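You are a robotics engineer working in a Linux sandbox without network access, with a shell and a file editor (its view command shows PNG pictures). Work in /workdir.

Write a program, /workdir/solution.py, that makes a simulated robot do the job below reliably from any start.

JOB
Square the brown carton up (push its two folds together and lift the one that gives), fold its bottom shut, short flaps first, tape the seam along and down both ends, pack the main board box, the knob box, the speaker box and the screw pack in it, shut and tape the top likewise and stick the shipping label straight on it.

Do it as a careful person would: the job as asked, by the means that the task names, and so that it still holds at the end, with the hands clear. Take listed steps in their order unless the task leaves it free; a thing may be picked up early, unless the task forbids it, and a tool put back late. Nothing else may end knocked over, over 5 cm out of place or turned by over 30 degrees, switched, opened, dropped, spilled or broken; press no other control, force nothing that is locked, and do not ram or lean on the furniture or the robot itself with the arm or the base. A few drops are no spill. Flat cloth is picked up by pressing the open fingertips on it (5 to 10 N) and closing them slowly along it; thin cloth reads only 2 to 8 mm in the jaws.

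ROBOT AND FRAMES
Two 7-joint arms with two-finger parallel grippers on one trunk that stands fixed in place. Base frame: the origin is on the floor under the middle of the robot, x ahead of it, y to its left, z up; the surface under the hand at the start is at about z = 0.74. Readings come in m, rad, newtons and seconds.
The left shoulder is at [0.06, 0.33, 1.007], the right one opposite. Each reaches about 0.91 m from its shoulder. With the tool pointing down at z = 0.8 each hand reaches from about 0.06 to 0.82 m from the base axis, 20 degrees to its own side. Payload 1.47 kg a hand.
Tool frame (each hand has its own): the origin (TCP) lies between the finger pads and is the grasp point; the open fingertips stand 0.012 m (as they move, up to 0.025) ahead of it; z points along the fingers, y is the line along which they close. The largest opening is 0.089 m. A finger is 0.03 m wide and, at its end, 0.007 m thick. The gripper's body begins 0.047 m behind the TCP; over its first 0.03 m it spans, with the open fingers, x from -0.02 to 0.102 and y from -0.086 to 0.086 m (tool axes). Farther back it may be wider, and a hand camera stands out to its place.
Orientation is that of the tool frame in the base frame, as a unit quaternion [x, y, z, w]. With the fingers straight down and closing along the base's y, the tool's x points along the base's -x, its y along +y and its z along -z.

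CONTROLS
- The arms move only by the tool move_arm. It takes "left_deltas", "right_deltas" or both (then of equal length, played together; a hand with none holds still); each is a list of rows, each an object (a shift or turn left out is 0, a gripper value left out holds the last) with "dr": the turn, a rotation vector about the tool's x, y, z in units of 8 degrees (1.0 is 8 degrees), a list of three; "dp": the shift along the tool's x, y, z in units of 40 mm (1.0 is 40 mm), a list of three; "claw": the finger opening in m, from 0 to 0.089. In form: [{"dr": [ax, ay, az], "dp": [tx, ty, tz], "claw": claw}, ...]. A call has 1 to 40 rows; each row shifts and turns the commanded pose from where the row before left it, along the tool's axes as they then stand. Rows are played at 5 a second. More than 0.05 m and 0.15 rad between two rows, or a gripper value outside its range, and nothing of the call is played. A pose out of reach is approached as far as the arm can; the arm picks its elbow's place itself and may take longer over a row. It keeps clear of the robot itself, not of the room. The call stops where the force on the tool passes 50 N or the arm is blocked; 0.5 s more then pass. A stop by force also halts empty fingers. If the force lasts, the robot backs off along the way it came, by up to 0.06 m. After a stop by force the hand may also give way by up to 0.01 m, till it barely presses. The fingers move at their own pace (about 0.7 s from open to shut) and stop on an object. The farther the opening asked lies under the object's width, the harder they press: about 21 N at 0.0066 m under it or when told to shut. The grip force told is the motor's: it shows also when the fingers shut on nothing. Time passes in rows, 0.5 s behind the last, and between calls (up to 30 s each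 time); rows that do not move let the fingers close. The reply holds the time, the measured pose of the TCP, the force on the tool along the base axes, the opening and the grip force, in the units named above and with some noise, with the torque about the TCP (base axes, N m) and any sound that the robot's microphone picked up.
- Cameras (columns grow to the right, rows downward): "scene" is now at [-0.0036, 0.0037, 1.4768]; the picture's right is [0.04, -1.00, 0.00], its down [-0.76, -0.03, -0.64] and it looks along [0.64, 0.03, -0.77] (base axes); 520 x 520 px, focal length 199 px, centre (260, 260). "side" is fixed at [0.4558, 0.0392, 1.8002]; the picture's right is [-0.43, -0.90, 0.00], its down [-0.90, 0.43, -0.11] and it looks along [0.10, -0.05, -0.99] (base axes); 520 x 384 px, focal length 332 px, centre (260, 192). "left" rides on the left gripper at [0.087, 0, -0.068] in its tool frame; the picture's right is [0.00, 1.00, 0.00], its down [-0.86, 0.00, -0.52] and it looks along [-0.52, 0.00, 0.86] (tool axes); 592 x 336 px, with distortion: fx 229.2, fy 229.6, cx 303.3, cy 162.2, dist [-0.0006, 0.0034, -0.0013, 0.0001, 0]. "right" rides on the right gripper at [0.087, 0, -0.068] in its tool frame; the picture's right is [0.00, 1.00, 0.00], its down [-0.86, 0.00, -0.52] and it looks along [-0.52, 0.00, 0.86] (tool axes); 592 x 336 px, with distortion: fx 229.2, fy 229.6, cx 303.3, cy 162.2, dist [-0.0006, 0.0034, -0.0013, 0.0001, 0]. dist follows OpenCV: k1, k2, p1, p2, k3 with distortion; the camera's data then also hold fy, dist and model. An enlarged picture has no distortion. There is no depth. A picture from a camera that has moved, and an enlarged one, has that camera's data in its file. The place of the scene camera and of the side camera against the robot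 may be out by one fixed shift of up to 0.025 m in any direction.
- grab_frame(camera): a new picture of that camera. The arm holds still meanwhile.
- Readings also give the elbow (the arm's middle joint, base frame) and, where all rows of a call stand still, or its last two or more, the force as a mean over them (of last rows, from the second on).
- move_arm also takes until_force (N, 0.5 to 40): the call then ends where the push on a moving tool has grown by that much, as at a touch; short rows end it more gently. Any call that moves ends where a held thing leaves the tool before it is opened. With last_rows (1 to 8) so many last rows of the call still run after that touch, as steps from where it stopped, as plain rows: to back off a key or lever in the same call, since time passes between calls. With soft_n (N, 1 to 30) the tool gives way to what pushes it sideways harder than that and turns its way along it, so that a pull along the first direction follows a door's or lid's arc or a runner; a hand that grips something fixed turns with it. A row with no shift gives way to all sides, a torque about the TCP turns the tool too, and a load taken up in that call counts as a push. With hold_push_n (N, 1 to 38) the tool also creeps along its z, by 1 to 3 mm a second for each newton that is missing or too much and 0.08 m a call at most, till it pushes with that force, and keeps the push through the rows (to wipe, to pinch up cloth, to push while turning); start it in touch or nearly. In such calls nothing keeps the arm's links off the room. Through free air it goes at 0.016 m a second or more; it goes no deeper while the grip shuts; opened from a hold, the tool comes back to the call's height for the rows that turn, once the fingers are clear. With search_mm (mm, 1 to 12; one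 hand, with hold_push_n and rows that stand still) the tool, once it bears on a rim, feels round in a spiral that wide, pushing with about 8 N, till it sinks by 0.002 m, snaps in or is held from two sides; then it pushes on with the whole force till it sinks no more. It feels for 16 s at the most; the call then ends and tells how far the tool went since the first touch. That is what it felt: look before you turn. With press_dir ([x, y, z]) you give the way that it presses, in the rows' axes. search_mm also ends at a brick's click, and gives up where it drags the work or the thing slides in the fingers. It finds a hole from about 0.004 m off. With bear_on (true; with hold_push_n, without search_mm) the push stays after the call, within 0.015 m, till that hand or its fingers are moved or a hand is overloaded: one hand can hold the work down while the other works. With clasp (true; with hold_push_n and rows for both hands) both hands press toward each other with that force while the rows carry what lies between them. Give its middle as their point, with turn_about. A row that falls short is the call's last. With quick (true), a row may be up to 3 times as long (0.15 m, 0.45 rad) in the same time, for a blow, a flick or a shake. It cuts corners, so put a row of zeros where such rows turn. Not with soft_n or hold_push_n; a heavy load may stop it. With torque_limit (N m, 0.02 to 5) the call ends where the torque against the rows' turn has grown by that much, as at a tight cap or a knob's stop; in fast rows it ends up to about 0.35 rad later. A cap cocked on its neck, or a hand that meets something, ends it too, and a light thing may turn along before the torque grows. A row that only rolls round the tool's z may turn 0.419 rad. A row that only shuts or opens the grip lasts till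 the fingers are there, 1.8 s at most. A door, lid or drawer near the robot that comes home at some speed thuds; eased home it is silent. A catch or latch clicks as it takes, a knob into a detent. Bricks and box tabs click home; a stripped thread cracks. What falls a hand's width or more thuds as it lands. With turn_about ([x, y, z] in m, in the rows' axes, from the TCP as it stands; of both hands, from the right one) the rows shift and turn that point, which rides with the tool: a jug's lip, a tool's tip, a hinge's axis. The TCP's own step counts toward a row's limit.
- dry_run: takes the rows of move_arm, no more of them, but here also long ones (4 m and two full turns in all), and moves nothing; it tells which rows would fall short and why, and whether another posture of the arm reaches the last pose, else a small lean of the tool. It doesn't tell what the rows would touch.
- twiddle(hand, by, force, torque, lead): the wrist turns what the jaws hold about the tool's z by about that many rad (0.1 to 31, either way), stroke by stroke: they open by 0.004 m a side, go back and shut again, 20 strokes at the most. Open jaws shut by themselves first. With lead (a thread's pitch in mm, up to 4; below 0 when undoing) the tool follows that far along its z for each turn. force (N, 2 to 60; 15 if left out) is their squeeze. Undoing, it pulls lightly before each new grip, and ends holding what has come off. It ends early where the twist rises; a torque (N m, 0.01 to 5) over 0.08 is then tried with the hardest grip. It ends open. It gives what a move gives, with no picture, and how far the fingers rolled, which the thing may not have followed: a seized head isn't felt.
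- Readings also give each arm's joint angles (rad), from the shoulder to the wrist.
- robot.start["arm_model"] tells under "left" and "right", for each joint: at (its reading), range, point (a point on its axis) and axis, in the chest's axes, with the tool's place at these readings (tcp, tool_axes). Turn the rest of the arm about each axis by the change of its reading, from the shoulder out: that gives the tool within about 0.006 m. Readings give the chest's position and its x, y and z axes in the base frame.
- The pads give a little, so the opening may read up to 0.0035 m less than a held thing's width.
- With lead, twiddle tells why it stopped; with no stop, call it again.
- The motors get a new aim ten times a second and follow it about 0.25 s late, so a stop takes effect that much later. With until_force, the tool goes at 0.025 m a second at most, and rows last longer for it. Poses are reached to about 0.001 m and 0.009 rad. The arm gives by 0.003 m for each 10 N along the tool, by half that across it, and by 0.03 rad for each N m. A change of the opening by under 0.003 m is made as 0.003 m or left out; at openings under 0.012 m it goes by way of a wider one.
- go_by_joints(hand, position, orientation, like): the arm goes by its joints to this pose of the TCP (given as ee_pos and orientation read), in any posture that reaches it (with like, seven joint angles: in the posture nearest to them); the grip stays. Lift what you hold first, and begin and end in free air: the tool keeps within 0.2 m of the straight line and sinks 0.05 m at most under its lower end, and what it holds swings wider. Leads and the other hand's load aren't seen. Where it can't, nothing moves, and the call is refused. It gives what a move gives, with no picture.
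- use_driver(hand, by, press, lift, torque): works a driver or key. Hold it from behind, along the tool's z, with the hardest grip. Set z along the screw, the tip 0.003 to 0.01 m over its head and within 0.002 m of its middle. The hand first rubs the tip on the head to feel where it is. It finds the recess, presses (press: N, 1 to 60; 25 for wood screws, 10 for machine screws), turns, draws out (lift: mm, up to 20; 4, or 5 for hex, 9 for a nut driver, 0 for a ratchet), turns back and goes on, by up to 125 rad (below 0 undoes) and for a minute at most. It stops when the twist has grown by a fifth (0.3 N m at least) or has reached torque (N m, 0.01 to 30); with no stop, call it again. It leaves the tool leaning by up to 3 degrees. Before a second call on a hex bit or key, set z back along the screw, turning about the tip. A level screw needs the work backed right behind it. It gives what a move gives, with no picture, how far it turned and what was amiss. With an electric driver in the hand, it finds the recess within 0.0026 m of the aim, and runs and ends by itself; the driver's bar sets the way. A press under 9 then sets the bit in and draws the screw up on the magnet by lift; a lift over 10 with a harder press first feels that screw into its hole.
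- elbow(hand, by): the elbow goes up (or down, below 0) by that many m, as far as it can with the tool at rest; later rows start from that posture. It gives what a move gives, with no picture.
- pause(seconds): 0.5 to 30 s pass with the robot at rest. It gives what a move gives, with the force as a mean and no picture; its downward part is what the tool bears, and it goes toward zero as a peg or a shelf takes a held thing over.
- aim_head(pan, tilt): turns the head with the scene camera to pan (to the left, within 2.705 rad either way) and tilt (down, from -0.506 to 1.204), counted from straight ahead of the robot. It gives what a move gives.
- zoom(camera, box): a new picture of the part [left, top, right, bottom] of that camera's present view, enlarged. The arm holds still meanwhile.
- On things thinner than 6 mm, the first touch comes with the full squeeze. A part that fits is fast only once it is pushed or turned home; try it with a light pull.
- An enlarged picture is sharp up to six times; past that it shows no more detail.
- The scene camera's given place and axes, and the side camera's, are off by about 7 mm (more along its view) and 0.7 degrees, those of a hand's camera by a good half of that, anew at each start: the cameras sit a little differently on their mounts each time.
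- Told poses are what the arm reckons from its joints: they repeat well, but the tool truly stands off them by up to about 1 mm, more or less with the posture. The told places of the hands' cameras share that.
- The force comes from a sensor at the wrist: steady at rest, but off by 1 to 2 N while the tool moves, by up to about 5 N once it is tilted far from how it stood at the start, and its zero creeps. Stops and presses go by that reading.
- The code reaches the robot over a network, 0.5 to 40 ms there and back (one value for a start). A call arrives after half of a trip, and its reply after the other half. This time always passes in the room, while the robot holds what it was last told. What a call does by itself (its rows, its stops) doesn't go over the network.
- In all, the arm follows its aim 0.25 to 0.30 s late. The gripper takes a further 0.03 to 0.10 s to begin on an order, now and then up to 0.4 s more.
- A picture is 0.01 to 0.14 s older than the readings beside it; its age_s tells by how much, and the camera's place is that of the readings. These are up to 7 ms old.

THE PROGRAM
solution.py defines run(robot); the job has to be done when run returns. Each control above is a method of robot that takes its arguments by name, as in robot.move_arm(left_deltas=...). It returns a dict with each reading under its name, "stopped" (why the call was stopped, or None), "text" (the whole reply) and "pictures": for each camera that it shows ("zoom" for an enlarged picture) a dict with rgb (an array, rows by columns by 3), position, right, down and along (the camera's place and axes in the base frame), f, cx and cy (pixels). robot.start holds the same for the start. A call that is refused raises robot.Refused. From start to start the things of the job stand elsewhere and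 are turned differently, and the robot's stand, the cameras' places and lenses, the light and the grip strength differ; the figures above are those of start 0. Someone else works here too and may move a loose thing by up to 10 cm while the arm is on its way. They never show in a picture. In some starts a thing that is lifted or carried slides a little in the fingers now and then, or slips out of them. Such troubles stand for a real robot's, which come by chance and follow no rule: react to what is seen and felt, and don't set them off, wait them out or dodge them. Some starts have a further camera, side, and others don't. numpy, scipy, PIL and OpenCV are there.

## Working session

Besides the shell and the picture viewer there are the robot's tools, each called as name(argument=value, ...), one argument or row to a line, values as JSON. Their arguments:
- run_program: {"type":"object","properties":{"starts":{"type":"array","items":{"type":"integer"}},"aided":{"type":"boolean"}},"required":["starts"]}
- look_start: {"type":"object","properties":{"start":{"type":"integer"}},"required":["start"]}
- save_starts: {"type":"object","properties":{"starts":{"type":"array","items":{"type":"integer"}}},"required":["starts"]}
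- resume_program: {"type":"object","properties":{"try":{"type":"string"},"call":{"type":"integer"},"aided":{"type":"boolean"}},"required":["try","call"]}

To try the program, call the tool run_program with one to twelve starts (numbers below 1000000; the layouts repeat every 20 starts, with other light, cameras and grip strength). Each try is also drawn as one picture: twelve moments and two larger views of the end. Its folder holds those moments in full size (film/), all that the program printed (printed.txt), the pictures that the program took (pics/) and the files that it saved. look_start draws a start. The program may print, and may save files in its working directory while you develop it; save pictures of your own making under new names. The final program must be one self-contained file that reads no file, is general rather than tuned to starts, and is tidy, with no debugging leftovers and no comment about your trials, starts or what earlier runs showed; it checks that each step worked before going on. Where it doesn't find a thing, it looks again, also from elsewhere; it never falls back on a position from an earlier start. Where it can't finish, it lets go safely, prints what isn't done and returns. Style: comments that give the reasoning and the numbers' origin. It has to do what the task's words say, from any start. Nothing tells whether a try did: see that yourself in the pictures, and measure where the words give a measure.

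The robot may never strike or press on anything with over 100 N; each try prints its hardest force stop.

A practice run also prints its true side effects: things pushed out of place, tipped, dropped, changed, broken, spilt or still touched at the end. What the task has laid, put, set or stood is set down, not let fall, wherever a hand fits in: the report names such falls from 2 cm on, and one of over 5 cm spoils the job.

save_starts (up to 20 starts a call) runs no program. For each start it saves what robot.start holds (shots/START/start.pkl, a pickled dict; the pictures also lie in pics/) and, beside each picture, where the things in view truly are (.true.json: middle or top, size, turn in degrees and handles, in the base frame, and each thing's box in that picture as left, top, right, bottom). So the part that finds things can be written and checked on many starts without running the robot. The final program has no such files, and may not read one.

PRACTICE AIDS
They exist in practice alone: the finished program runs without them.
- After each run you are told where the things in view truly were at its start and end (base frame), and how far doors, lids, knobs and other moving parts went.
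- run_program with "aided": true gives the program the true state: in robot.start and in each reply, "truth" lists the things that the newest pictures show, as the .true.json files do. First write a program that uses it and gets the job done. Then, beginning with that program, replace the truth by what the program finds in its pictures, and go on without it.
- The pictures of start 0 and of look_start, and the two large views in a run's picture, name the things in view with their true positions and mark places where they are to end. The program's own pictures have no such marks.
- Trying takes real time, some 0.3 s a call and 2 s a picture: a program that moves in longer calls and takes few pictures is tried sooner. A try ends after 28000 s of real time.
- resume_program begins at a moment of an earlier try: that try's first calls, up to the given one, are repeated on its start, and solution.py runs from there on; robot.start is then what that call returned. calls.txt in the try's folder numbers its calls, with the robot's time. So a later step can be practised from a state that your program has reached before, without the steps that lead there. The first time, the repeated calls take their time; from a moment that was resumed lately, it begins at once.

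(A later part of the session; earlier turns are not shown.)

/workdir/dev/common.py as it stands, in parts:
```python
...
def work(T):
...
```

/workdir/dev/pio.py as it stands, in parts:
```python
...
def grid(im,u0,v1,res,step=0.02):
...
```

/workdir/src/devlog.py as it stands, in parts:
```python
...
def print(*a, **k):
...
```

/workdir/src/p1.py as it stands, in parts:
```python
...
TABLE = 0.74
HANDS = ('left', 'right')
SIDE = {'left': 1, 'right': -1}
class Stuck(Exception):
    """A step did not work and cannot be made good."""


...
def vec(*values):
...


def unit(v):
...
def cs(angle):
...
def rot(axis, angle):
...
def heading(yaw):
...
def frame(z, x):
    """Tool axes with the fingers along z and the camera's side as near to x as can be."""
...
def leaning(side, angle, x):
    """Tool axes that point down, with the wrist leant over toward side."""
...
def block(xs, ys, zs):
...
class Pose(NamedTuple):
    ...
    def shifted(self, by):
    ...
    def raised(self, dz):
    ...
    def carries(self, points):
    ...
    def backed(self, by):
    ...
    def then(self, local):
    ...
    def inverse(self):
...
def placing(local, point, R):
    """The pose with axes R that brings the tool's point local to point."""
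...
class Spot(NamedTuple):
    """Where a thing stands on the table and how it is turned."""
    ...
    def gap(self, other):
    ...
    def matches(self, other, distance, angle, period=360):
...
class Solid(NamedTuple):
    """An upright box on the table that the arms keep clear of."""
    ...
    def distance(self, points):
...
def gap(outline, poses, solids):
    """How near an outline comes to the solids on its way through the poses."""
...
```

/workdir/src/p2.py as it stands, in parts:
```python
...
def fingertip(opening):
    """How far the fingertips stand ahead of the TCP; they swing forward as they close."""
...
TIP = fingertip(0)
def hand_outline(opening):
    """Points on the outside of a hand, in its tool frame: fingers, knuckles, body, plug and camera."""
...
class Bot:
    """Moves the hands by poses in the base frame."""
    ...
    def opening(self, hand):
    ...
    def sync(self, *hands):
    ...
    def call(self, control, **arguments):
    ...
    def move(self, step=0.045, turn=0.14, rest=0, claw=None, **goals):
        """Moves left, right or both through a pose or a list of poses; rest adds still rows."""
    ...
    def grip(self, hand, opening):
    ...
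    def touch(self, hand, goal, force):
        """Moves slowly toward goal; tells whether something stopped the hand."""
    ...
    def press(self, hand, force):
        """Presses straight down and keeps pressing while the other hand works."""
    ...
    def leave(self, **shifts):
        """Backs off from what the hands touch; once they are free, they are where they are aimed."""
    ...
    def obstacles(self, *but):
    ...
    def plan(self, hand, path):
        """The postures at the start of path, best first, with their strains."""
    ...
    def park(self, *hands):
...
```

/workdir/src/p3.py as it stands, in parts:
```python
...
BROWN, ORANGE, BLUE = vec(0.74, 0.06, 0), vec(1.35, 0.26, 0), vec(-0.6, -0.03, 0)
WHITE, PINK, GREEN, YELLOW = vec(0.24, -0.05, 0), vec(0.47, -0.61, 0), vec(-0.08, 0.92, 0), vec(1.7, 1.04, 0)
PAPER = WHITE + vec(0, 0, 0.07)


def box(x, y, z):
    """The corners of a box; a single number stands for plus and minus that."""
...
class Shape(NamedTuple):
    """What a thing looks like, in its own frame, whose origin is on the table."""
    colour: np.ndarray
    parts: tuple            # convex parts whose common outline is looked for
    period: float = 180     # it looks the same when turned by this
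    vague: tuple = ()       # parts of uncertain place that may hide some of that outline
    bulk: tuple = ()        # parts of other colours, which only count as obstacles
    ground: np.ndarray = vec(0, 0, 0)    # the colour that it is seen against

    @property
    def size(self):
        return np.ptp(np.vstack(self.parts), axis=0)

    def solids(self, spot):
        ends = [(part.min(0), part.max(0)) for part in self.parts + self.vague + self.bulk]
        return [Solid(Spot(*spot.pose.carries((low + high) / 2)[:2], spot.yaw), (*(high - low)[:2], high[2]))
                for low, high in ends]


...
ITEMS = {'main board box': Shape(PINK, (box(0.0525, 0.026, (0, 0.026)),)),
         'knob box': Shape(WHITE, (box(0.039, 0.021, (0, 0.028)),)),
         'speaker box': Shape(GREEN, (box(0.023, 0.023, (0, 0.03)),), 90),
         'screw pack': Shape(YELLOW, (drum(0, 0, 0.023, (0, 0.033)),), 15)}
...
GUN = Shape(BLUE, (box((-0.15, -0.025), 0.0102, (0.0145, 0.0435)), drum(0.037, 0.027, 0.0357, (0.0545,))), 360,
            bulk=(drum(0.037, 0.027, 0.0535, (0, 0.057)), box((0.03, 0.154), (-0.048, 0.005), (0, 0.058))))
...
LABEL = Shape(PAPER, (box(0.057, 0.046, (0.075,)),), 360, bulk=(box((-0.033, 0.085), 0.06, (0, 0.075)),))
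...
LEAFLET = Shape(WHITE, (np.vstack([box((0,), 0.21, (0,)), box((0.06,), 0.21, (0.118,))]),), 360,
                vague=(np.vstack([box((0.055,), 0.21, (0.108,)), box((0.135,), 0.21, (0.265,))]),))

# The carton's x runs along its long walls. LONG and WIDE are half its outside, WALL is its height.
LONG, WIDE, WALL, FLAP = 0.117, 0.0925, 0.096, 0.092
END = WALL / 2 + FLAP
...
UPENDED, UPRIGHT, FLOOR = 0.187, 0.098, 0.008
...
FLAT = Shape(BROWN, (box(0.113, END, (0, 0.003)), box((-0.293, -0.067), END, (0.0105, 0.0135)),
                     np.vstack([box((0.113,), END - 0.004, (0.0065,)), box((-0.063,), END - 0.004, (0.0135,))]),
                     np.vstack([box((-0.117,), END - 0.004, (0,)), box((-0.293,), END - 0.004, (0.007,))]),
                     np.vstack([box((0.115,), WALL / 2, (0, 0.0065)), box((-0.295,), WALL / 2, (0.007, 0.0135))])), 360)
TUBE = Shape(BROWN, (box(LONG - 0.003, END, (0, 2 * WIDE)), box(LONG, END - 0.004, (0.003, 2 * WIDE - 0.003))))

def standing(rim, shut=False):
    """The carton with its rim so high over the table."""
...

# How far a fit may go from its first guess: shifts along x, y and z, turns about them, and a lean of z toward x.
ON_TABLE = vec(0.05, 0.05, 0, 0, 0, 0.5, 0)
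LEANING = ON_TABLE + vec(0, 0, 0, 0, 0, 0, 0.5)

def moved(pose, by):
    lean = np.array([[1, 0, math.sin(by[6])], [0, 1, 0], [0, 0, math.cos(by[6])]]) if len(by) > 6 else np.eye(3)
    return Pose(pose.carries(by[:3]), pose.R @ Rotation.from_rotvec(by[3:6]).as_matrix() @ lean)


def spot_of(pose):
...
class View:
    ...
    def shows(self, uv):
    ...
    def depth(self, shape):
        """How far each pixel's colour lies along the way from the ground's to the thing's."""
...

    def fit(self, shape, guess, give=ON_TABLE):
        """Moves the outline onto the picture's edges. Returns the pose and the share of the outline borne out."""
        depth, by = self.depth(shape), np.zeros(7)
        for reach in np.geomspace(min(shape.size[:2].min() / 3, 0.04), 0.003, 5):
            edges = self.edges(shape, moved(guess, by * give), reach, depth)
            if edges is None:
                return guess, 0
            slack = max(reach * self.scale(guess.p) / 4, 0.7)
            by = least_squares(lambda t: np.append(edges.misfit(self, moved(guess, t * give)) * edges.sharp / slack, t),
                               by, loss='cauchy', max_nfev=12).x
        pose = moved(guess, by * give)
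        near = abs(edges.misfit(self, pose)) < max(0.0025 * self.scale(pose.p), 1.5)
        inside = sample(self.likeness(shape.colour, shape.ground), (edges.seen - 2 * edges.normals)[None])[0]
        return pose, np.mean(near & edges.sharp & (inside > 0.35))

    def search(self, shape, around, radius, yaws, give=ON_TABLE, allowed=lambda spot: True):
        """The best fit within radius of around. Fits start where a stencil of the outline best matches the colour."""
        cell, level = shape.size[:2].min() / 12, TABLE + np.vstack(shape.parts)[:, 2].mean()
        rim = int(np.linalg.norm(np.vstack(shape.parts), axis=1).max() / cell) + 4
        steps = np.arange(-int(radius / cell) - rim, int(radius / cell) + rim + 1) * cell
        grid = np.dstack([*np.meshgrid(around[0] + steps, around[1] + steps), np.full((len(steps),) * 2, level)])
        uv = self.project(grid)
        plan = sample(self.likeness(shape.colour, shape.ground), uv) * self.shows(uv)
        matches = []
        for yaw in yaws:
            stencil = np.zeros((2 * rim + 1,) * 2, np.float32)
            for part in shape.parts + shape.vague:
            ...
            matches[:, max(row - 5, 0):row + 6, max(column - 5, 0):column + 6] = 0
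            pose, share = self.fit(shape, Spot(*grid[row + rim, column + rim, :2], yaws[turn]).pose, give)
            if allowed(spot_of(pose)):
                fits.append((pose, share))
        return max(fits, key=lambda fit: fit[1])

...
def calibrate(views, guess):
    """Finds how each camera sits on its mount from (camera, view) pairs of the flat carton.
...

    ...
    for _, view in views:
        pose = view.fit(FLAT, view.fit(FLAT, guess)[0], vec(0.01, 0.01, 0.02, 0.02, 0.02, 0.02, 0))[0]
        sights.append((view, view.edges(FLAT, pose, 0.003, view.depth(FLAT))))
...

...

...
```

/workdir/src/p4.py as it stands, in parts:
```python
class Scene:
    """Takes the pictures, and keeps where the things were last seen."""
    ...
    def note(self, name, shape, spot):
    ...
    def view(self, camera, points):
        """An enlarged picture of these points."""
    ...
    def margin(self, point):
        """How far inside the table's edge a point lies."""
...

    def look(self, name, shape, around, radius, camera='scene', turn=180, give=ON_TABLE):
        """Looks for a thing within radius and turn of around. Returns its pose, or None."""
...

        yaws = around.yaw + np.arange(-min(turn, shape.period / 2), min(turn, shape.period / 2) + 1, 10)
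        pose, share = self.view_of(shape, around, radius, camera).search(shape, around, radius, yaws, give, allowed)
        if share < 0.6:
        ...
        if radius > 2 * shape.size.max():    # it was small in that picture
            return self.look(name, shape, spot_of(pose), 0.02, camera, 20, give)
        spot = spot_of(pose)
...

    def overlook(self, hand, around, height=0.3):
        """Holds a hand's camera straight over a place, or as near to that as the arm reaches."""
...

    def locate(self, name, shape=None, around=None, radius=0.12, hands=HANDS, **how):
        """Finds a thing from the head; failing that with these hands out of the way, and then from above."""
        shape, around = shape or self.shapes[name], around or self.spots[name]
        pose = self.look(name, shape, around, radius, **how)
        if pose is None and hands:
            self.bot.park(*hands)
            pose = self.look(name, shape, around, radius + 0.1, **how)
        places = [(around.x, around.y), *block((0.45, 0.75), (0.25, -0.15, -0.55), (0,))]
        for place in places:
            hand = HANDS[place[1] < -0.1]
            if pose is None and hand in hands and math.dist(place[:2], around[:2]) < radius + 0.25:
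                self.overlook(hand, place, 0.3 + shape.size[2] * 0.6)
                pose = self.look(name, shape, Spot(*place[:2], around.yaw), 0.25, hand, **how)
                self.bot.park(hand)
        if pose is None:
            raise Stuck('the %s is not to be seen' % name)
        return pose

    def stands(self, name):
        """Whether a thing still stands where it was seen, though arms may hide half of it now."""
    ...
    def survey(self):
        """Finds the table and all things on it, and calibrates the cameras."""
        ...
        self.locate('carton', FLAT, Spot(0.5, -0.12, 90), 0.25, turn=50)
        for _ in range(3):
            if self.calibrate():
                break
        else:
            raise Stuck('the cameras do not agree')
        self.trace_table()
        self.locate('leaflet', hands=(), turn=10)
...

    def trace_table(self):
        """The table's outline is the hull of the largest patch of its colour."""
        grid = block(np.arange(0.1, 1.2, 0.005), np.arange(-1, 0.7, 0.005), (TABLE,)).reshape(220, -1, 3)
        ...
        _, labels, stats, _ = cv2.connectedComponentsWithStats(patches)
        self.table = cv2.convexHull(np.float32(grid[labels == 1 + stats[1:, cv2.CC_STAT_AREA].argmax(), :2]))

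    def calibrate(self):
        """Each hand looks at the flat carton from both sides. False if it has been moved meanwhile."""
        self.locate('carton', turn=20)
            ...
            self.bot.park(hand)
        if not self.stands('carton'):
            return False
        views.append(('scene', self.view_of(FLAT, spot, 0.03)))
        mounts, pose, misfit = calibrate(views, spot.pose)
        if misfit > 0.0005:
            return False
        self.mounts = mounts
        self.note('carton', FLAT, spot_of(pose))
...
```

View /tmp/m.png

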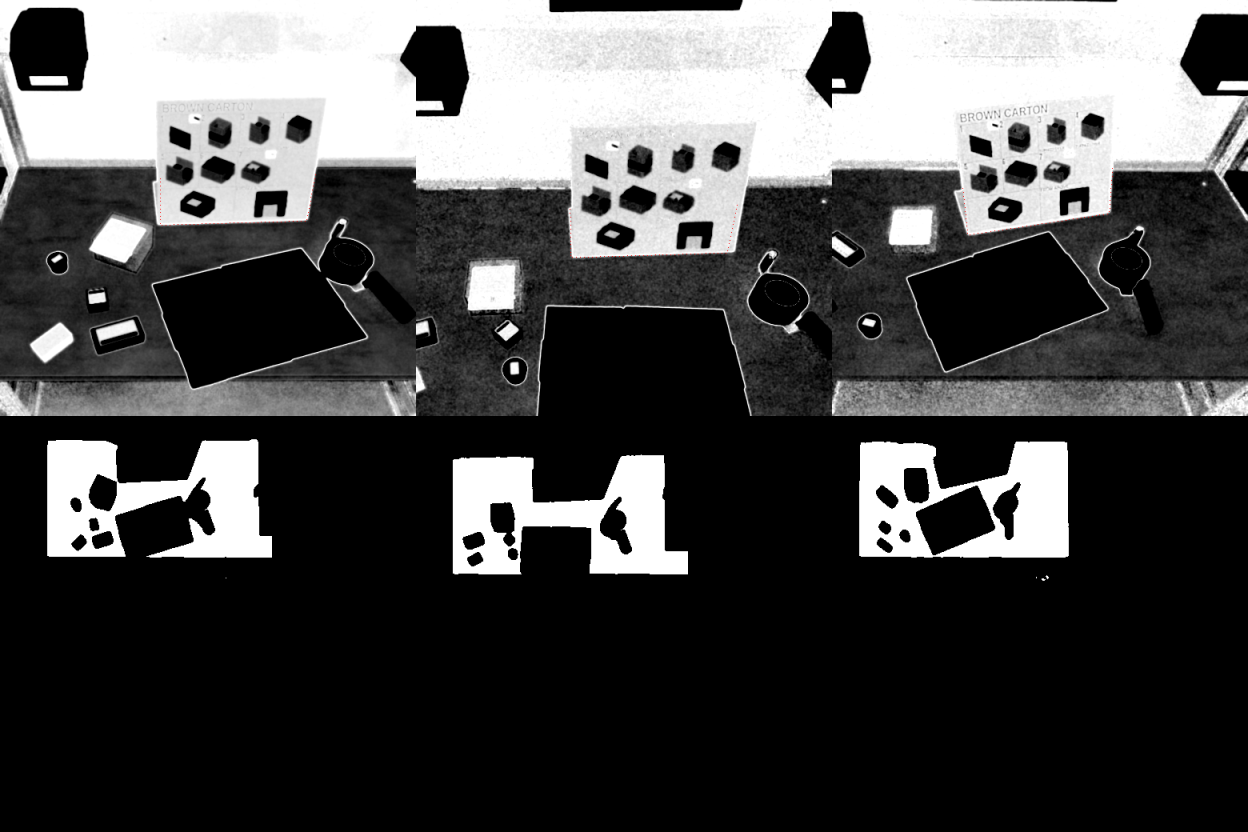

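```bash
cd /workdir/src; python3 - <<'EOF'
s=open('p1.py').read()
s=s.replace('''    """A step did not work and cannot be made good."""
''','''    """A step did not work."""


def expect(condition, trouble):
    if not condition:
        raise Stuck(trouble)
''')
open('p1.py','w').write(s)
s=open('p3.py').read()
a=s.index("# How far a fit may go"); b=s.index("def moved(")
blk=s[a:b]; s=s[:a]+s[b:]
s=s.replace("PAPER = WHITE + vec(0, 0, 0.07)\n\n\n","PAPER = WHITE + vec(0, 0, 0.07)\n\n"+blk)
s=s.replace("""    ground: np.ndarray = vec(0, 0, 0)    # the colour that it is seen against
""","""    ground: np.ndarray = vec(0, 0, 0)    # the colour that it is seen against
    give: np.ndarray = ON_TABLE
""")
s=s.replace("box(LONG, END - 0.004, (0.003, 2 * WIDE - 0.003))))","box(LONG, END - 0.004, (0.003, 2 * WIDE - 0.003))),\n             give=LEANING)")
s=s.replace("def fit(self, shape, guess, give=ON_TABLE):","def fit(self, shape, guess):").replace("depth, by = self.depth(shape), np.zeros(7)","depth, give, by = self.depth(shape), shape.give, np.zeros(7)")
s=s.replace("yaws, give=ON_TABLE, allowed","yaws, allowed").replace(".pose, give)\n            if allowed",".pose)\n            if allowed")
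s=s.replace("view.fit(FLAT, view.fit(FLAT, guess)[0], vec(0.01, 0.01, 0.02, 0.02, 0.02, 0.02, 0))[0]","view.fit(FLAT._replace(give=vec(0.01, 0.01, 0.02, 0.02, 0.02, 0.02, 0)), view.fit(FLAT, guess)[0])[0]")
s=s.replace("box((0.135,), 0.21, (0.265,))]),))","box((0.135,), 0.21, (0.265,))]),\n                       box((0.01, 0.193), 0.21, (0, 0.003))))")
open('p3.py','w').write(s)
s=open('p4.py').read()
s=s.replace("turn=180, give=ON_TABLE):","turn=180):").replace("yaws, give, allowed)","yaws, allowed)").replace("camera, 20, give)","camera, 20)")
s=s.replace("hand = HANDS[place[1] < -0.1]","hand = 'left' if place[1] > -0.1 else 'right'")
s=s.replace("hands=HANDS, **how):","hands=HANDS, turn=180):").replace("radius, **how)","radius, turn=turn)").replace("radius + 0.1, **how)","radius + 0.1, turn=turn)").replace("0.25, hand, **how)","0.25, hand, turn)")
s=s.replace("""        if pose is None:
            raise Stuck('the %s is not to be seen' % name)
""","""        expect(pose is not None, 'the %s is not to be seen' % name)
""")
s=s.replace("""        for _ in range(3):
            if self.calibrate():
                break
        else:
            raise Stuck('the cameras do not agree')
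""","""        self.calibrate()
""")
s=s.replace(''' False if it has been moved meanwhile."""''','"""')
s=s.replace("""        if not self.stands('carton'):
            return False
""","""        expect(self.stands('carton'), 'the carton has been moved')
""")
s=s.replace("""        if misfit > 0.0005:
            return False
""","""        expect(misfit < 0.0005, 'the cameras do not agree')
""").replace("""spot_of(pose))
        return True
""","""spot_of(pose))
""")
s=s.replace('''is the hull of the largest patch of its colour''','is the hull of the large patches of its colour')
s=s.replace("self.table = cv2.convexHull(np.float32(grid[labels == 1 + stats[1:, cv2.CC_STAT_AREA].argmax(), :2]))","large = (stats[labels, cv2.CC_STAT_AREA] > 1000) & (labels > 0)\n        expect(large.any(), 'the table is not to be seen')\n        self.table = cv2.convexHull(np.float32(grid[large, :2]))")
open('p4.py','w').write(s)
EOF
cat > p5.py <<'EOF'

# ---------------------------------------------------------------- hand poses at the carton

class Rim(NamedTuple):
    """A frame on the carton: m runs along the long walls, and h across them, to the right of m."""
    c: np.ndarray
    m: np.ndarray
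    h: np.ndarray

    def at(self, m=0.0, h=0.0, z=0.0):
        return self.c + self.m * m + self.h * h + Z * z


def rim_of(spot, height):
    return Rim(vec(spot.x, spot.y, TABLE + height), heading(spot.yaw), heading(spot.yaw - 90))


def squeezing(rim, hand, angle):
    """Closed fingers on the flat carton's fold, when the end wall at the raised fold has come up by angle.

    The right hand goes round that wall's hinge. The left hand is the stop, and leans out of the way of the other end
    wall. Both draw the carton to the right, so that the leaning hand stays over the place that the carton has left."""
    c, s = cs(angle)
    slide, radius = 0.073 * (1 - c), 0.173 - min(0.013, angle * 0.0005)
    if hand == 'left':
        m, z, lean = 0.116, 0.002 + angle * 0.0001, 5 + 0.39 * angle
    else:
        m, z, lean = -0.115 - radius * c, max(0.002 + radius * s, 0.0045), min(15 + 0.4 * angle, 50)
    return placing((0, SIDE[hand] * 0.007, TIP), rim.at(m - slide, z=z), leaning(SIDE[hand] * rim.m, lean, rim.h))


def folding(hinge, out, angle, lean, radius=0.068):
    """Closed fingers on the outside of a flap that is folded in by angle."""
    c, s = cs(angle)
    along, normal, R = Z * c - out * s, out * c + Z * s, leaning(out, lean, out)
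    nearest = (box(0.015, 0.007, (0,)) @ R.T @ normal).min()
    return placing((0, 0, TIP), hinge + along * radius + normal * (0.002 - nearest), R)


def side_pinch(rim, angle):
    """The long flap at +h, folded in by angle and held by its side edge, which leaves the space over the carton free."""
    c, s = cs(angle)
    along = Z * c - rim.h * s
    return Pose(rim.at(0.113, 0.091, -0.0015) + along * 0.068, frame(-rim.m * cs(65)[1] - along * cs(65)[0], -along))


def top_pinch(rim):
    """The upright long flap at -h, held from above."""
    return Pose(rim.at(h=-0.091, z=0.08), frame(-Z, -rim.m))


# The gun is held just behind its roll, where its weight twists the grip least. Its roller is 0.012 in radius.
GUN_GRASP, HANDLE, ROLLER = Pose(vec(-0.04, 0, 0.038), frame(-Z, X)), 0.021, vec(0.1415, -0.036, 0.029)


def taping(rim, m, z, lean):
    """The gun with its roller's axis at m and z, and its handle leant from upright toward +m."""
    c, s = cs(lean)
    return placing(ROLLER, rim.at(m, z=z), np.column_stack([-Z * c - rim.m * s, Z * s - rim.m * c, -rim.h]))


def label_pinch(point, ahead, pitch):
    """Fingertips at point, one over and one under a label that runs on along ahead."""
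    c, s = cs(pitch)
    return placing((0, 0, TIP), point, frame(ahead * c - Z * s, np.cross(ahead, Z)))


def grasps(shape, tilts):
    """Ways to hold an item across its width, as the tool's poses in its frame. The fingers end 4 mm over the table."""
    alongs = (0, -0.012, 0.012) if shape.size[0] > 0.06 else (0,)
    for tilt in tilts:
        for turn in np.arange(0, 360, max(shape.period, 30)):
            for along in alongs:
                point = heading(turn) * along + Z * (0.015 + 0.012 * abs(cs(tilt)[1]))
                yield placing((0, 0, 0.012), point, leaning(heading(turn), tilt, heading(turn)))


# The hand fits only into the middle of the carton, its camera along the seam. So each item goes in there, at this
# m and h, and the long ones are then pushed aside to the last h. That puts all four side by side on the floor.
SLOTS = {'main board box': (-0.055, 0.008, 0.059), 'knob box': (0.058, 0.008, 0.064),
         'speaker box': (-0.036, -0.011, None), 'screw pack': (0.036, -0.011, None)}
WALLS = Shape(BROWN, tuple(box(x, y, (0, UPRIGHT + FLAP)) for x, y in (
    ((0.114, 0.13), 0.11), ((-0.13, -0.114), 0.11), (0.13, (0.0895, 0.11)), (0.13, (-0.11, -0.0895)))))


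# ---------------------------------------------------------------- the job

class Job:
    def __init__(self, robot):
        self.bot = Bot(robot)
        self.scene = Scene(self.bot)
        self.held = {}           # for a hand that holds something: its name, the grasp and the width
        self.height = UPENDED    # of the rim that is uppermost
        self.across = self.along = self.gun_home = None

    def steps(self):
        closing = [('fold the short flaps of the %s in', self.fold_short_flaps),
                   ('fold one long flap of the %s in', self.fold_far_flap),
                   ('turn the seam of the %s toward the robot', lambda: self.swing(self.along)),
                   ('fold the other long flap of the %s in', self.fold_last_flap),
                   ('tape the %s', self.tape)]
        return [('find the things', self.look_round),
                ('make room', self.make_room),
                ('square the carton up', self.square_up),
                ('stand it on its head', self.tip_up),
                *[(what % 'bottom', step) for what, step in closing],
                ('turn it over', self.turn_over),
                ('turn it across', lambda: self.swing(self.across)),
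                *[('pack the ' + name, lambda name=name: self.pack(name)) for name in SLOTS],
                *[(what % 'top', step) for what, step in closing],
                ('stick the label on', self.stick_label),
                ('tidy up', self.tidy_up)]

    def look_round(self):
        """The work spots lie where both arms work well, and far enough from the table's edge to carry the carton."""
        self.scene.survey()
        edge = 0.5 - self.scene.margin((0.5, -0.15))
        edge = next(x for x in np.arange(0.1, 0.6, 0.005) if self.scene.margin((x, -0.15)) > 0)
        self.across, self.along = Spot(max(0.47, edge + 0.075), -0.15, 90), Spot(max(0.5, edge + 0.11), -0.15, 180)
        self.gun_home = self.scene.spots['gun']

    # ------------------------------------------------------------ taking and setting down

    def is_easy(self, hand, *paths):
        return all(self.bot.plan(hand, path)[1].min() < 2 for path in paths)

    def room(self, name, at, width):
        """How near the hand comes to other things when it goes down on this one."""
        return gap(hand_outline(width + 0.016), [at.backed(0.13), at], self.bot.obstacles(name))

    def take(self, hand, name, grasp, width):
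        """Grips a thing on the table and lifts it, after a last look with the hand's camera."""
        bot, scene = self.bot, self.scene
        shape, spot = scene.shapes[name], scene.spots[name]
        bot.reach(hand, spot.pose.then(grasp).backed(0.13), spot.pose.then(grasp))
        bot.grip(hand, 0.089)
        expect(scene.look(name, shape, spot, 0.03, hand, 20), 'the %s is not where it was' % name)
        if shape.period < 30:
            scene.note(name, shape, scene.spots[name]._replace(yaw=spot.yaw))
        expect(scene.spots[name].matches(spot, 0.012, 10), 'the %s has been moved' % name)
        at = scene.spots[name].pose.then(grasp)
        bot.move(**{hand: [at.backed(0.1), at.backed(0.045)]}, step=0.025, claw=width + 0.016)
        bot.touch(hand, at, 6)
        expect(np.linalg.norm(bot.pose(hand).p - at.p) < 0.004, 'the fingers met something at the ' + name)
        expect(abs(bot.grip(hand, 0) - width) < 0.005, 'the fingers missed the ' + name)
        self.held[hand] = name, grasp, width
        bot.loads[hand] = grasp.inverse().carries(np.vstack(shape.parts + shape.bulk))
        del bot.solids[name]
        bot.move(**{hand: [at.raised(0.02), at.raised(0.1)]}, step=0.015)
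        self.check_hold(hand)

    def check_hold(self, hand):
        name, _, width = self.held[hand]
        if self.bot.opening(hand) < width - 0.006:
            self.forget(hand)
            raise Stuck('the %s slipped out of the fingers' % name)

    def forget(self, hand):
        name = self.held.pop(hand)[0]
        self.bot.loads[hand] = np.zeros((0, 3))
        self.scene.note(name, self.scene.shapes[name], self.scene.spots[name])

    def set_down(self, hand, spot, floor=0.0, over=0.1, slowly=0.025):
        """Lowers what the hand holds till it stands, lets go and backs off."""
        bot = self.bot
        name, grasp, width = self.held[hand]
        at = spot.pose.raised(floor).then(grasp)
        bot.reach(hand, at.raised(over), at)
        self.check_hold(hand)
        bot.move(**{hand: at.raised(slowly)}, step=0.02, rest=1)
        bot.touch(hand, at.raised(-0.012), 4)
        self.check_hold(hand)
        if bot.pose(hand).p[2] - at.p[2] > 0.015:
            bot.move(**{hand: at.raised(over)}, step=0.02)
            raise Stuck('the %s came down on something' % name)
        bot.grip(hand, width + 0.01)
        self.scene.spots[name] = spot
        self.forget(hand)
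        bot.sync(hand)
        bot.leave(**{hand: Z * (0.032 if floor else over)})

    def let_go(self):
        """Puts back what the hands hold, and takes them out of the way."""
        bot = self.bot
        bot.sync(*HANDS)
        for hand in HANDS:
            try:
                if hand not in self.held:
                    bot.grip(hand, min(bot.opening(hand) + 0.008, 0.089))
                    bot.leave(**{hand: -0.03 * bot.pose(hand).R[:, 2]})
                bot.leave(**{hand: Z * np.clip(TABLE + 0.33 - bot.pose(hand).p[2], 0, 0.22)})
                if hand in self.held:
                    self.set_down(hand, self.scene.spots[self.held[hand][0]])
                bot.park(hand)
            except (Stuck, bot.robot.Refused) as trouble:
                print('The %s hand could not get clear: %s' % (hand, trouble))

    # ------------------------------------------------------------ making room

    def squeeze_room(self, hand, u, solids):
        """How near a hand comes to the solids when it squares the carton, working u off the fold's middle."""
        rim = rim_of(self.scene.spots['carton'], 0)
        path = [squeezing(rim, hand, angle).shifted(rim.h * u) for angle in range(0, 121, 10)]
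        first = path[0].shifted(rim.m * (0.005 if hand == 'left' else -0.013))
        return gap(hand_outline(0), [first.raised(0.1), first] + path, solids)

    def squeeze_place(self):
        solids = self.bot.obstacles('carton')
        return max((0, -0.015, 0.015, -0.03, 0.03),
                   key=lambda u: min([0.012] + [self.squeeze_room(hand, u, solids) for hand in HANDS]))

    def hinders(self, shape, spot):
        """Whether a thing at this spot would be in the way of squaring the carton or of the work on it."""
        zone = Solid(Spot(self.along.x + 0.04, self.along.y, 0), (0.46, 0.34, 0.1))
        if zone.distance(spot.pose.carries(np.vstack(shape.parts + shape.bulk))).min() < 0:
            return True
        flat = self.scene.shapes['carton'] is FLAT
        return flat and min(self.squeeze_room(hand, self.squeeze_place(), shape.solids(spot)) for hand in HANDS) < 0.006

    def make_room(self):
        scene = self.scene
        scene.locate('carton', turn=45)
        for name in ITEMS:
            scene.locate(name)
            if self.hinders(ITEMS[name], scene.spots[name]):
                self.move_aside(name)
        scene.locate('gun')
        spot = scene.spots['gun']
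        if self.hinders(GUN, spot):
            aside = [spot._replace(y=spot.y - dy) for dy in np.arange(0.03, 0.16, 0.01)]
            target = next((s for s in aside if not self.hinders(GUN, s._replace(y=s.y + 0.01))), aside[-1])
            self.take('right', 'gun', GUN_GRASP, HANDLE)
            self.set_down('right', target)
            self.bot.park('right')

    def move_aside(self, name):
        """Sets an item on a free spot that the left hand reaches with ease."""
        shape, spot, width = ITEMS[name], self.scene.spots[name], ITEMS[name].size[1]
        others, corners = self.bot.obstacles(name), np.vstack(shape.parts)
        places = sorted(block(np.arange(0.3, 0.7, 0.02), np.arange(0.08, 0.42, 0.02), (0,)),
                        key=lambda p: math.dist(p[:2], (0.5, 0.2)))
        free = [s for p in places for s in (Spot(*p[:2], yaw) for yaw in (0, 90, 180, 270))
                if self.scene.margin(s) > shape.size[0] / 2 + 0.015 and gap(corners, [s.pose], others) > 0.03]
        free = [s for s in free[:60] if not self.hinders(shape, s)]
        for grasp in grasps(shape, (0, 15, -15, 28, -28, 40, -40)):
            at = spot.pose.then(grasp)
            for hand in HANDS if self.room(name, at, width) > 0.002 else ():
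                if self.is_easy(hand, [at.backed(0.13), at]):
                    for target in free[:12]:
                        to = target.pose.then(grasp)
                        if self.room(name, to, width) > 0.01 and self.is_easy(hand, [to.raised(0.1), to]):
                            self.take(hand, name, grasp, width)
                            self.set_down(hand, target)
                            self.bot.park(hand)
                            return
        raise Stuck('the %s cannot be taken' % name)

    # ------------------------------------------------------------ moving the carton

    def approach(self, **paths):
        """Brings the hands to the starts of their paths, and makes sure that the carton has not been moved meanwhile."""
        spot = self.scene.spots['carton']
        for hand, path in paths.items():
            self.bot.reach(hand, *path)
        if not self.scene.stands('carton'):
            self.bot.park(*paths)
            self.scene.locate('carton', turn=45)
            expect(self.scene.spots['carton'].matches(spot, 0.004, 2), 'the carton has been moved')
            for hand, path in paths.items():
                self.bot.reach(hand, *path)

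    def see_carton(self, around=None, shut=False, hands=HANDS):
        self.scene.locate('carton', standing(self.height, shut), around, hands=hands, turn=45)
        return rim_of(self.scene.spots['carton'], self.height)

    def square_up(self):
        """Pushes the folds together and lifts the one that gives.

        Card springs back by half at first and less the longer it is held, so the walls are held at 135 degrees
        till they stay square."""
        bot, scene = self.bot, self.scene
        self.make_room()
        spot, u = scene.spots['carton'], self.squeeze_place()
        rim = rim_of(spot, 0)

        def way(hand, *angles):
            return [squeezing(rim, hand, angle).shifted(rim.h * u) for angle in angles]

        beside = {'left': way('left', 0)[0].shifted(rim.m * 0.005), 'right': way('right', 0)[0].shifted(rim.m * -0.013)}
        self.approach(**{h: [beside[h].raised(0.1), beside[h]] + way(h, 40, 80, 120) for h in HANDS})
        bot.move(**{h: beside[h].raised(0.06) for h in HANDS}, claw=0, rest=3)
        for hand in HANDS:
            bot.touch(hand, beside[hand].raised(-0.006), 4)
            expect(bot.pose(hand).p[2] - beside[hand].p[2] < 0.003, 'a finger did not get down beside the fold')
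        bot.move(**beside)
        bot.move(**{h: way(h, 0) for h in HANDS}, step=0.002, rest=2)
        bot.move(**{h: way(h, 4, 7, 10, 15, 20, 25, 30) for h in HANDS}, step=0.003)
        bot.move(**{h: way(h, *range(40, 121, 10)) for h in HANDS}, step=0.006)
        arc = [way('right', a)[0].shifted(rim.m * 0.073 * (cs(120)[0] - cs(a)[0])) for a in range(120, 39, -10)]
        hold = 10
        for _ in range(4):
            bot.call('pause', seconds=hold)
            bot.move(right=arc, step=0.008)
            bot.call('pause', seconds=2)
            tube = scene.locate('carton', TUBE, Spot(*rim.at(-0.13)[:2], spot.yaw), 0.05, (), 20)
            lean = math.degrees(math.asin(tube.R[:, 2] @ tube.R[:, 0]))
            print('lean', lean)
            if lean > -2:
                break
            hold = min(-0.8 * lean, 15)
            bot.move(right=arc[::-1], step=0.008)
        expect(abs(lean) < 8, 'the carton does not stay square')
        bot.leave(left=rim.m * 0.02 + Z * 0.04, right=Z * 0.04)
        bot.leave(left=rim.m * 0.02 + Z * 0.18, right=Z * 0.08)

    def carry(self, hold, across):
        """Clasps the carton between the half-open fingers of both hands, and carries it.

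        hold(hand, share, lift, out) is a hand's pose at a share of the way, out from the wall along across."""
        bot, shares = self.bot, np.linspace(0, 1, 19)

        def both(*how):
            return {hand: hold(hand, *how) for hand in HANDS}

        def squeeze():
            return (bot.force('left') - bot.force('right')) @ across / 2

        self.approach(**{h: [hold(h, 0, 0.12, 0.045), hold(h, 0, 0, 0.02)] + [hold(h, t, 0.04, 0) for t in shares[::2]]
                         + [hold(h, 1, 0, 0), hold(h, 1, 0.1, 0.04)] for h in HANDS})
        bot.move(**both(0, 0.11, 0.04), claw=0.06, rest=2)
        bot.move(**both(0, 0, 0.015), step=0.02, rest=3)
        zero = squeeze()
        for out in np.arange(0.003, -0.0111, -0.002):
            bot.move(**both(0, 0, out), step=0.003, rest=3)
            if squeeze() - zero > 7.5:
                break
        print('squeeze', out, squeeze() - zero)
        expect(squeeze() - zero > 5, 'the hands do not meet the carton')
        bot.move(**both(0, 0.04, out), step=0.008)
        bot.move(**{h: [hold(h, t, 0.04, out) for t in shares] + [hold(h, 1, 0.01, out)] for h in HANDS}, step=0.012, turn=0.09)
        bot.move(**both(1, -0.001, out), step=0.003, rest=2)
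        bot.move(**both(1, 0, 0.03), step=0.005)
        bot.sync(*HANDS)
        bot.move(**both(1, 0.1, 0.04))

    def tip_up(self):
        """Tips the lying carton onto its top flaps, which brings the bottom flaps up."""
        tube = self.scene.locate('carton', TUBE, turn=45)
        start, goal, middle = self.scene.spots['carton'], self.across, tube.carries((0, 0, WIDE))

        def hold(hand, share, lift, out):
            m, (c, s) = heading(start.yaw + (goal.yaw - start.yaw) * share), cs(90 * share)
            centre = middle + (goal.pose.p - middle) * share
            centre[2] = TABLE + lift + WIDE * c + (END - 0.001) * s
            R = rot(m, 90 * share - 50) @ leaning(SIDE[hand] * m, 50, SIDE[hand] * m)
            return placing((-0.015, 0, fingertip(0.06)), centre + SIDE[hand] * m * (LONG + out), R)

        self.carry(hold, heading(start.yaw))
        self.see_carton(goal)

    def turn_over(self):
        """Rolls the carton half a turn between the hands. They lean from 30 degrees up to 30 down on the way,
        so that they come from above at both ends, and bear on whichever edge of the fingertips leads."""
        rim = self.see_carton(shut=True)
        spot = self.scene.spots['carton']

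        def hold(hand, share, lift, out):
            (c, s), outward, lean = cs(180 * share), SIDE[hand] * rim.h, 30 - 60 * share
            height = lift + LONG * s + (0.112 * c if c > 0 else -0.0795 * c)
            roll, edge = rot(rim.h, -180 * share), math.copysign(0.015, lean)
            point = vec(spot.x, spot.y, TABLE + height) + roll @ (outward * (WIDE + out) + Z * edge)
            return placing((-edge, 0, fingertip(0.06)), point, roll @ frame(-outward * cs(lean)[0] - Z * cs(lean)[1], -Z))

        self.carry(hold, rim.h)
        self.height = UPRIGHT
        self.see_carton()

    def swing(self, goal):
        """Takes the carton by the top of a long flap and turns it to the goal."""
        bot = self.bot
        self.see_carton()
        spot = self.scene.spots['carton']
        if spot.matches(goal, 0.012, 4):
            return
        way = [top_pinch(rim_of(Spot(*(vec(*spot) + (vec(*goal) - spot) * t)), self.height)) for t in np.linspace(0, 1, 8)]
        bot.park('left')
        self.approach(right=[way[0].raised(0.07)] + way + [way[-1].raised(0.07)])
        bot.grip('right', 0.06)
        bot.move(right=way[0], step=0.015)
        bot.grip('right', 0)
        bot.move(right=[pose.raised(0.002) for pose in way] + way[-1:], step=0.01, turn=0.06, rest=2)
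        bot.grip('right', 0.04)
        bot.sync('right')
        bot.leave(right=Z * 0.07)
        self.scene.note('carton', standing(self.height), goal)
        self.see_carton()
        expect(self.scene.spots['carton'].matches(goal, 0.012, 4), 'the carton did not follow the hand')

    # ------------------------------------------------------------ closing

    def fold_short_flaps(self):
        """Folds both at once, so that their pushes cancel. Held well past level, they stay low."""
        bot = self.bot
        self.swing(self.across)
        rim = rim_of(self.scene.spots['carton'], self.height)

        def way(*angles):
            return {h: [folding(rim.at(SIDE[h] * 0.115), SIDE[h] * rim.m, a, 40 - min(a, 90) / 4) for a in angles] for h in HANDS}

        self.approach(**{h: [path[0].raised(0.07)] + path for h, path in way(-20, 30, 80, 118).items()})
        bot.move(**{h: [path[0].raised(0.06), path[0]] for h, path in way(-20).items()}, step=0.015, claw=0, rest=3)
        zero = {h: bot.force(h) for h in HANDS}
        bot.move(**way(*range(-10, 111, 10), 118), step=0.01, rest=3)
        pushes = [np.linalg.norm(bot.force(h) - zero[h]) for h in HANDS]
        print('pushes', pushes)
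        bot.call('pause', seconds=10)
        bot.move(**way(100, 80, 60, 40), step=0.01)
        bot.leave(left=Z * 0.08, right=Z * 0.08)
        expect(min(pushes) > 2, 'a short flap was not felt')

    def fold_far_flap(self):
        """The short flaps stand up a little and would catch the long one, so the right hand holds both down."""
        bot = self.bot
        self.swing(self.across)
        rim = rim_of(self.scene.spots['carton'], self.height)
        pin = placing((-0.015, 0, 0.014), rim.at(h=-0.005, z=-0.003), leaning(-rim.h, 15, rim.h))
        pinch, ready = side_pinch(rim, 0), side_pinch(rim, 0).shifted(rim.m * 0.05)
        bot.park('right')
        self.approach(left=[ready.raised(0.1), ready] + [side_pinch(rim, a) for a in (0, 40, 75)],
                      right=[pin.raised(0.13), pin])
        bot.grip('right', 0.085)
        bot.move(left=[ready, pinch], step=0.015, claw=0.04)
        bot.grip('left', 0)
        bot.move(right=pin.raised(0.045), step=0.02, rest=3)
        zero = bot.force('right')
        bot.move(right=pin, step=0.008, rest=3)
        print('pin', bot.force('right') - zero)
        expect(3 < (bot.force('right') - zero)[2] < 25, 'the short flaps are not where they should be')
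        bot.move(left=[side_pinch(rim, a) for a in range(5, 46, 5)], step=0.006)
        bot.leave(right=Z * 0.13 - rim.h * 0.03)
        bot.move(left=[side_pinch(rim, a) for a in range(50, 76, 5)], step=0.006)
        bot.call('pause', seconds=6)
        bot.move(left=[side_pinch(rim, a) for a in range(70, 44, -5)], step=0.006)
        bot.grip('left', 0.03)
        bot.leave(left=rim.m * 0.06)
        bot.leave(left=Z * 0.08)

    def fold_last_flap(self):
        """The left hand pins its flap, and with it the carton, while the right hand folds the other."""
        bot = self.bot
        self.swing(self.along)
        rim = rim_of(self.scene.spots['carton'], self.height)

        def way(hand, *angles):
            return [folding(rim.at(h=SIDE[hand] * 0.091), SIDE[hand] * rim.h, a, 25, 0.069 - 0.003 * SIDE[hand]) for a in angles]

        first = {'left': way('left', 25)[0], 'right': way('right', -15)[0]}
        self.approach(**{h: [first[h].raised(0.07), first[h]] + way(h, 60, 94) for h in HANDS})
        bot.move(**{h: [first[h].raised(0.06), first[h]] for h in HANDS}, step=0.015, claw=0)
        bot.move(left=way('left', *range(34, 95, 10)), step=0.006)
        bot.press('left', 14)
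        print('left', bot.pose('left').p[2] - way('left', 90)[0].p[2])
        expect(bot.pose('left').p[2] - way('left', 90)[0].p[2] < 0.008, 'a long flap does not go down')
        bot.move(right=way('right', *range(-6, 95, 10)), step=0.008, rest=3)
        print('right', bot.pose('right').p[2] - way('right', 90)[0].p[2], bot.force('right'))
        bot.call('pause', seconds=6)
        bot.sync('left')
        bot.move(**{h: way(h, 80, 65, 50, 35) for h in HANDS}, step=0.01)
        bot.leave(left=Z * 0.06, right=Z * 0.06)

    def tape(self):
        bot, scene = self.bot, self.scene
        bot.park('right')
        rim = self.see_carton()
        scene.locate('gun')
        seam = placing((0, 0, fingertip(0.07)), rim.at(0.075, z=0.005), frame(-Z, rim.m))
        self.approach(left=[seam.raised(0.1), seam, self.side_pin(rim).raised(0.02)])
        bot.grip('left', 0.07)
        bot.move(left=seam, step=0.01)
        bot.press('left', 14)
        print('seam', bot.pose('left').p[2] - seam.p[2])
        expect(bot.pose('left').p[2] - seam.p[2] < 0.005, 'the flaps do not lie flat')
        rim = self.see_carton(shut=True, hands=())
        self.take('right', 'gun', GUN_GRASP, HANDLE)
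        self.run_gun(rim)
        bot.sync('left')
        bot.leave(left=Z * 0.1)
        bot.park('left')
        self.set_down('right', self.gun_home if self.height == UPRIGHT else scene.spots['gun'])
        bot.park('right')
        self.see_carton(shut=True)

    @staticmethod
    def side_pin(rim):
        """Closed fingers on the left flap, clear of the gun's way."""
        R = leaning(rim.h, 35, rim.m)
        return placing((0, -0.007 * np.sign(R[2, 1]), TIP), rim.at(0.03, 0.068, 0.002), R)

    def run_gun(self, rim):
        """Rolls up the far end, along the seam and down the near end. Tape sticks where the roller bears with 3 N.

        The gun stays near upright while the left hand is ahead of it. For the near end it leans 56 degrees:
        with less its side plate meets the rim, with more its handle comes near the robot."""
        bot, grasp = self.bot, self.held['right'][1]

        def tool(m, z, lean):
            return taping(rim, m, z, lean).then(grasp)

        aside = [tool(-0.1, 0.1, lean).shifted(-0.15 * rim.h) for lean in (56, 15)]
        bot.reach('right', *aside, tool(-0.155, 0.04, 15), tool(-0.13, -0.07, 15), tool(-0.117, 0.012, 15),
                  tool(-0.04, 0.012, 0), tool(0.125, 0.012, 56), tool(0.125, -0.07, 56), tool(0.24, -0.06, 8))
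        zeros = []    # the force reading shifts with the hand's tilt
        for pose in aside:
            bot.move(right=pose, rest=5)
            zeros.append(bot.force('right'))
        self.check_hold('right')

        def roll(normal, *way):
            """Goes through these places; returns the force with which the carton bears on the roller."""
            bot.move(right=[tool(*place) for place in way], step=0.005, turn=0.05, rest=3)
            force = (bot.force('right') - zeros[1] - (zeros[0] - zeros[1]) * (way[-1][2] - 15) / 41) @ normal
            print('   roll', np.round(way[-1], 4), round(force, 1))
            return force

        bot.move(right=[tool(-0.155, 0.04, 15), tool(-0.15, -0.07, 15)], step=0.02)
        bot.heard = ''
        for m in np.arange(-0.137, -0.112, 0.002):
            force = roll(-rim.m, (m, -0.07, 15))
            if force > 4.5:
                break
        expect(force > 3, 'the roller does not meet the carton')
        for z in (-0.06, -0.045, -0.03, -0.015, 0):
            m += np.clip(5 - force, -2, 2) * 0.0008    # hand and grip give about 1 mm for each N across the gun
            force = roll(-rim.m, (m, z, 15))
        z = 0.012
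        force = roll(Z, *[(-LONG + (m + LONG) * cs(a)[0], z * cs(a)[1], 15) for a in (30, 60, 90)], (-0.11, z, 14))
        for m, lean in ((-0.095, 11), (-0.07, 6), (-0.04, 0), (0, 14), (0.04, 28), (0.08, 43), (0.11, 54)):
            z += np.clip(force - 8, -4, 4) * 0.0003 - 0.0008 * (m >= 0)
            force = roll(Z, (m, z, lean))
            if lean == 0:    # from here on the tape holds the flaps, and the left hand makes way
                pin = self.side_pin(rim)
                bot.sync('left')
                bot.leave(left=Z * 0.025)
                bot.grip('left', 0)
                bot.move(left=pin.raised(0.015))
                bot.move(left=pin, step=0.005)
                bot.press('left', 18)
        m = LONG + 0.007
        force = roll(rim.m, *[(LONG + 0.007 * cs(a)[1], z * cs(a)[0], 56) for a in (0, 30, 60, 90)], (m, -0.005, 56))
        for z in (-0.012, -0.025, -0.04, -0.055, -0.07):
            m += np.clip(force - 5, -2, 2) * 0.0006
            force = roll(rim.m, (m, z, 56))
        # Drawn away and stood up, the gun brings its blade onto the tape.
        bot.move(right=[tool(m, -0.06, lean) for m, lean in ((0.14, 52), (0.16, 42), (0.2, 22), (0.22, 15), (0.245, 8))],
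                 step=0.007, turn=0.06)
        print('heard', bot.heard[-60:])
        bot.leave(right=-0.15 * rim.h + Z * 0.05)
        expect('snap' in bot.heard, 'the tape was not cut')

    # ------------------------------------------------------------ packing

    def way_in(self, name, rim):
        """A grasp that suits both the table and the item's slot, and the item's spot there; or None."""
        shape, spot, carton = ITEMS[name], self.scene.spots[name], self.scene.spots['carton']
        width, place, walls = shape.size[1], rim.at(*SLOTS[name][:2]), WALLS.solids(self.scene.spots['carton'])
        for grasp in grasps(shape, (0, 10, -10)):
            at = spot.pose.then(grasp)
            for turn in np.arange(0, 360, max(shape.period, 30)) if self.room(name, at, width) > 0.002 else ():
                slot = Spot(*place[:2], carton.yaw + turn)
                to = slot.pose.raised(FLOOR).then(grasp)
                if (gap(hand_outline(width + 0.01), [to], walls) > 0.003
                        and self.is_easy('left', [at.backed(0.13), at], [to.raised(0.2), to])):
                    return grasp, slot

    def pack(self, name):
        bot, scene, shape = self.bot, self.scene, ITEMS[name]
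        bot.park(*HANDS)
        self.swing(self.across)
        rim = rim_of(scene.spots['carton'], FLOOR)
        scene.locate(name)
        if not self.way_in(name, rim):
            self.move_aside(name)
        grasp, slot = self.way_in(name, rim) or expect(False, 'the %s cannot be taken' % name)
        self.take('left', name, grasp, shape.size[1])
        self.approach(left=[slot.pose.raised(FLOOR + 0.2).then(grasp), slot.pose.raised(FLOOR).then(grasp)])
        self.set_down('left', slot, FLOOR, 0.2, 0.19)
        del bot.solids[name]
        m, h, aside = SLOTS[name]
        if aside:
            R = frame(-Z, -np.sign(m) * rim.m)
            start, end = (placing((0, 0, TIP), rim.at(np.sign(m) * 0.046, middle - shape.size[1] / 2 - reach, 0.005), R)
                          for middle, reach in ((h, 0.015), (aside, 0.008)))
            bot.grip('left', 0)
            bot.move(left=start.raised(0.032), step=0.01)
            bot.touch('left', start, 4)
            expect(bot.pose('left').p[2] - start.p[2] < 0.01, 'the fingers do not get down beside the ' + name)
            bot.move(left=[end, end.shifted(-0.01 * rim.h)], step=0.006)
        bot.leave(left=Z * 0.2)
        self.peek(name, rim)

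    def peek(self, name, rim):
        self.scene.view('left', rim.at() + box(0.13, 0.13, (0,)))

    # ------------------------------------------------------------ the label

    def stick_label(self):
        """Peels the label off by its overhang, lays its far end down first and rubs it on."""
        bot, scene = self.bot, self.scene
        rim = self.see_carton(shut=True)
        scene.locate('label', turn=30)
        scene.overlook('left', scene.spots['label'])
        expect(scene.look('label', LABEL, scene.spots['label'], 0.03, 'left', 10), 'the label has been moved')
        label = scene.spots['label'].pose
        edge, ahead = label.carries((-0.057, 0, 0.075)), label.R[:, 0]
        before, pinch, *pull = [label_pinch(edge + ahead * x + Z * z, ahead, 25) for x, z in (
            (-0.02, 0.012), (0.012, -0.003), (-0.01, 0.004), (-0.1, 0.02), (-0.1, 0.15))]
        bot.reach('left', before.backed(0.03).raised(0.08), before, pinch, *pull)
        bot.move(left=before, step=0.02, claw=0.025, rest=2)
        expect(scene.stands('label'), 'the label has been moved')
        bot.move(left=pinch, step=0.006, rest=2)
        bot.grip('left', 0)
        bot.move(left=pull[:2], step=0.006)
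        bot.move(left=pull[2], step=0.02)

        # It droops, so it is lowered on an arc about the place for its far edge, beside the seam as the leaflet shows.
        def laying(angle, pitch):
            return label_pinch(rim.at(-0.057 + 0.103 * cs(angle)[0], 0.036, 0.0025 + 0.103 * cs(angle)[1]), -rim.m, pitch)

        def rubbing(m, h, z):
            return placing((0, 0, TIP), rim.at(m, h, z), leaning(unit(-rim.h - rim.m), 25, -rim.h))

        arc = [laying(*pair) for pair in ((36, 20), (28, 20), (20, 26), (13, 33), (8, 40))]
        self.approach(left=[arc[0].raised(0.04)] + arc, right=[rubbing(-0.03, -0.12, 0.12), rubbing(-0.025, 0.036, 0.02)])
        bot.grip('right', 0)
        bot.move(left=arc, step=0.006, rest=2)
        bot.move(right=rubbing(-0.025, 0.036, 0.03))
        bot.touch('right', rubbing(-0.025, 0.036, -0.01), 8)
        bot.move(left=arc[-1].raised(0.004), claw=0.008, rest=3)
        bot.move(left=arc[-1].shifted(rim.m * 0.036 + Z * 0.01), step=0.004)
        bot.leave(left=rim.m * 0.03 + rim.h * 0.15 + Z * 0.1)
        bot.sync('right')
        bot.leave(right=Z * 0.02)
        bot.park('left')
        for m in (0, 0.025, 0.045, -0.045):
            bot.move(right=rubbing(m, 0.036, 0.025))
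            bot.touch('right', rubbing(m, 0.036, -0.01), 8)
            bot.leave(right=Z * 0.02)
        bot.leave(right=Z * 0.08)
        bot.park('right')
        self.see_carton(shut=True)

    def tidy_up(self):
        self.bot.park(*HANDS)
EOF
cat > p6.py <<'EOF'


def run(robot):
    job = Job(robot)
    steps = job.steps()
    for done, (what, step) in enumerate(steps):
        for _ in range(3):
            try:
                step()
                break
            except (Stuck, robot.Refused) as trouble:
                print('Trouble trying to %s: %s' % (what, trouble))
                job.let_go()
        else:
            print('Not done: ' + '; '.join(what for what, _ in steps[done:]))
            return
    print('The carton is packed, taped and labelled.')
EOF
```

```text
(no output)
```

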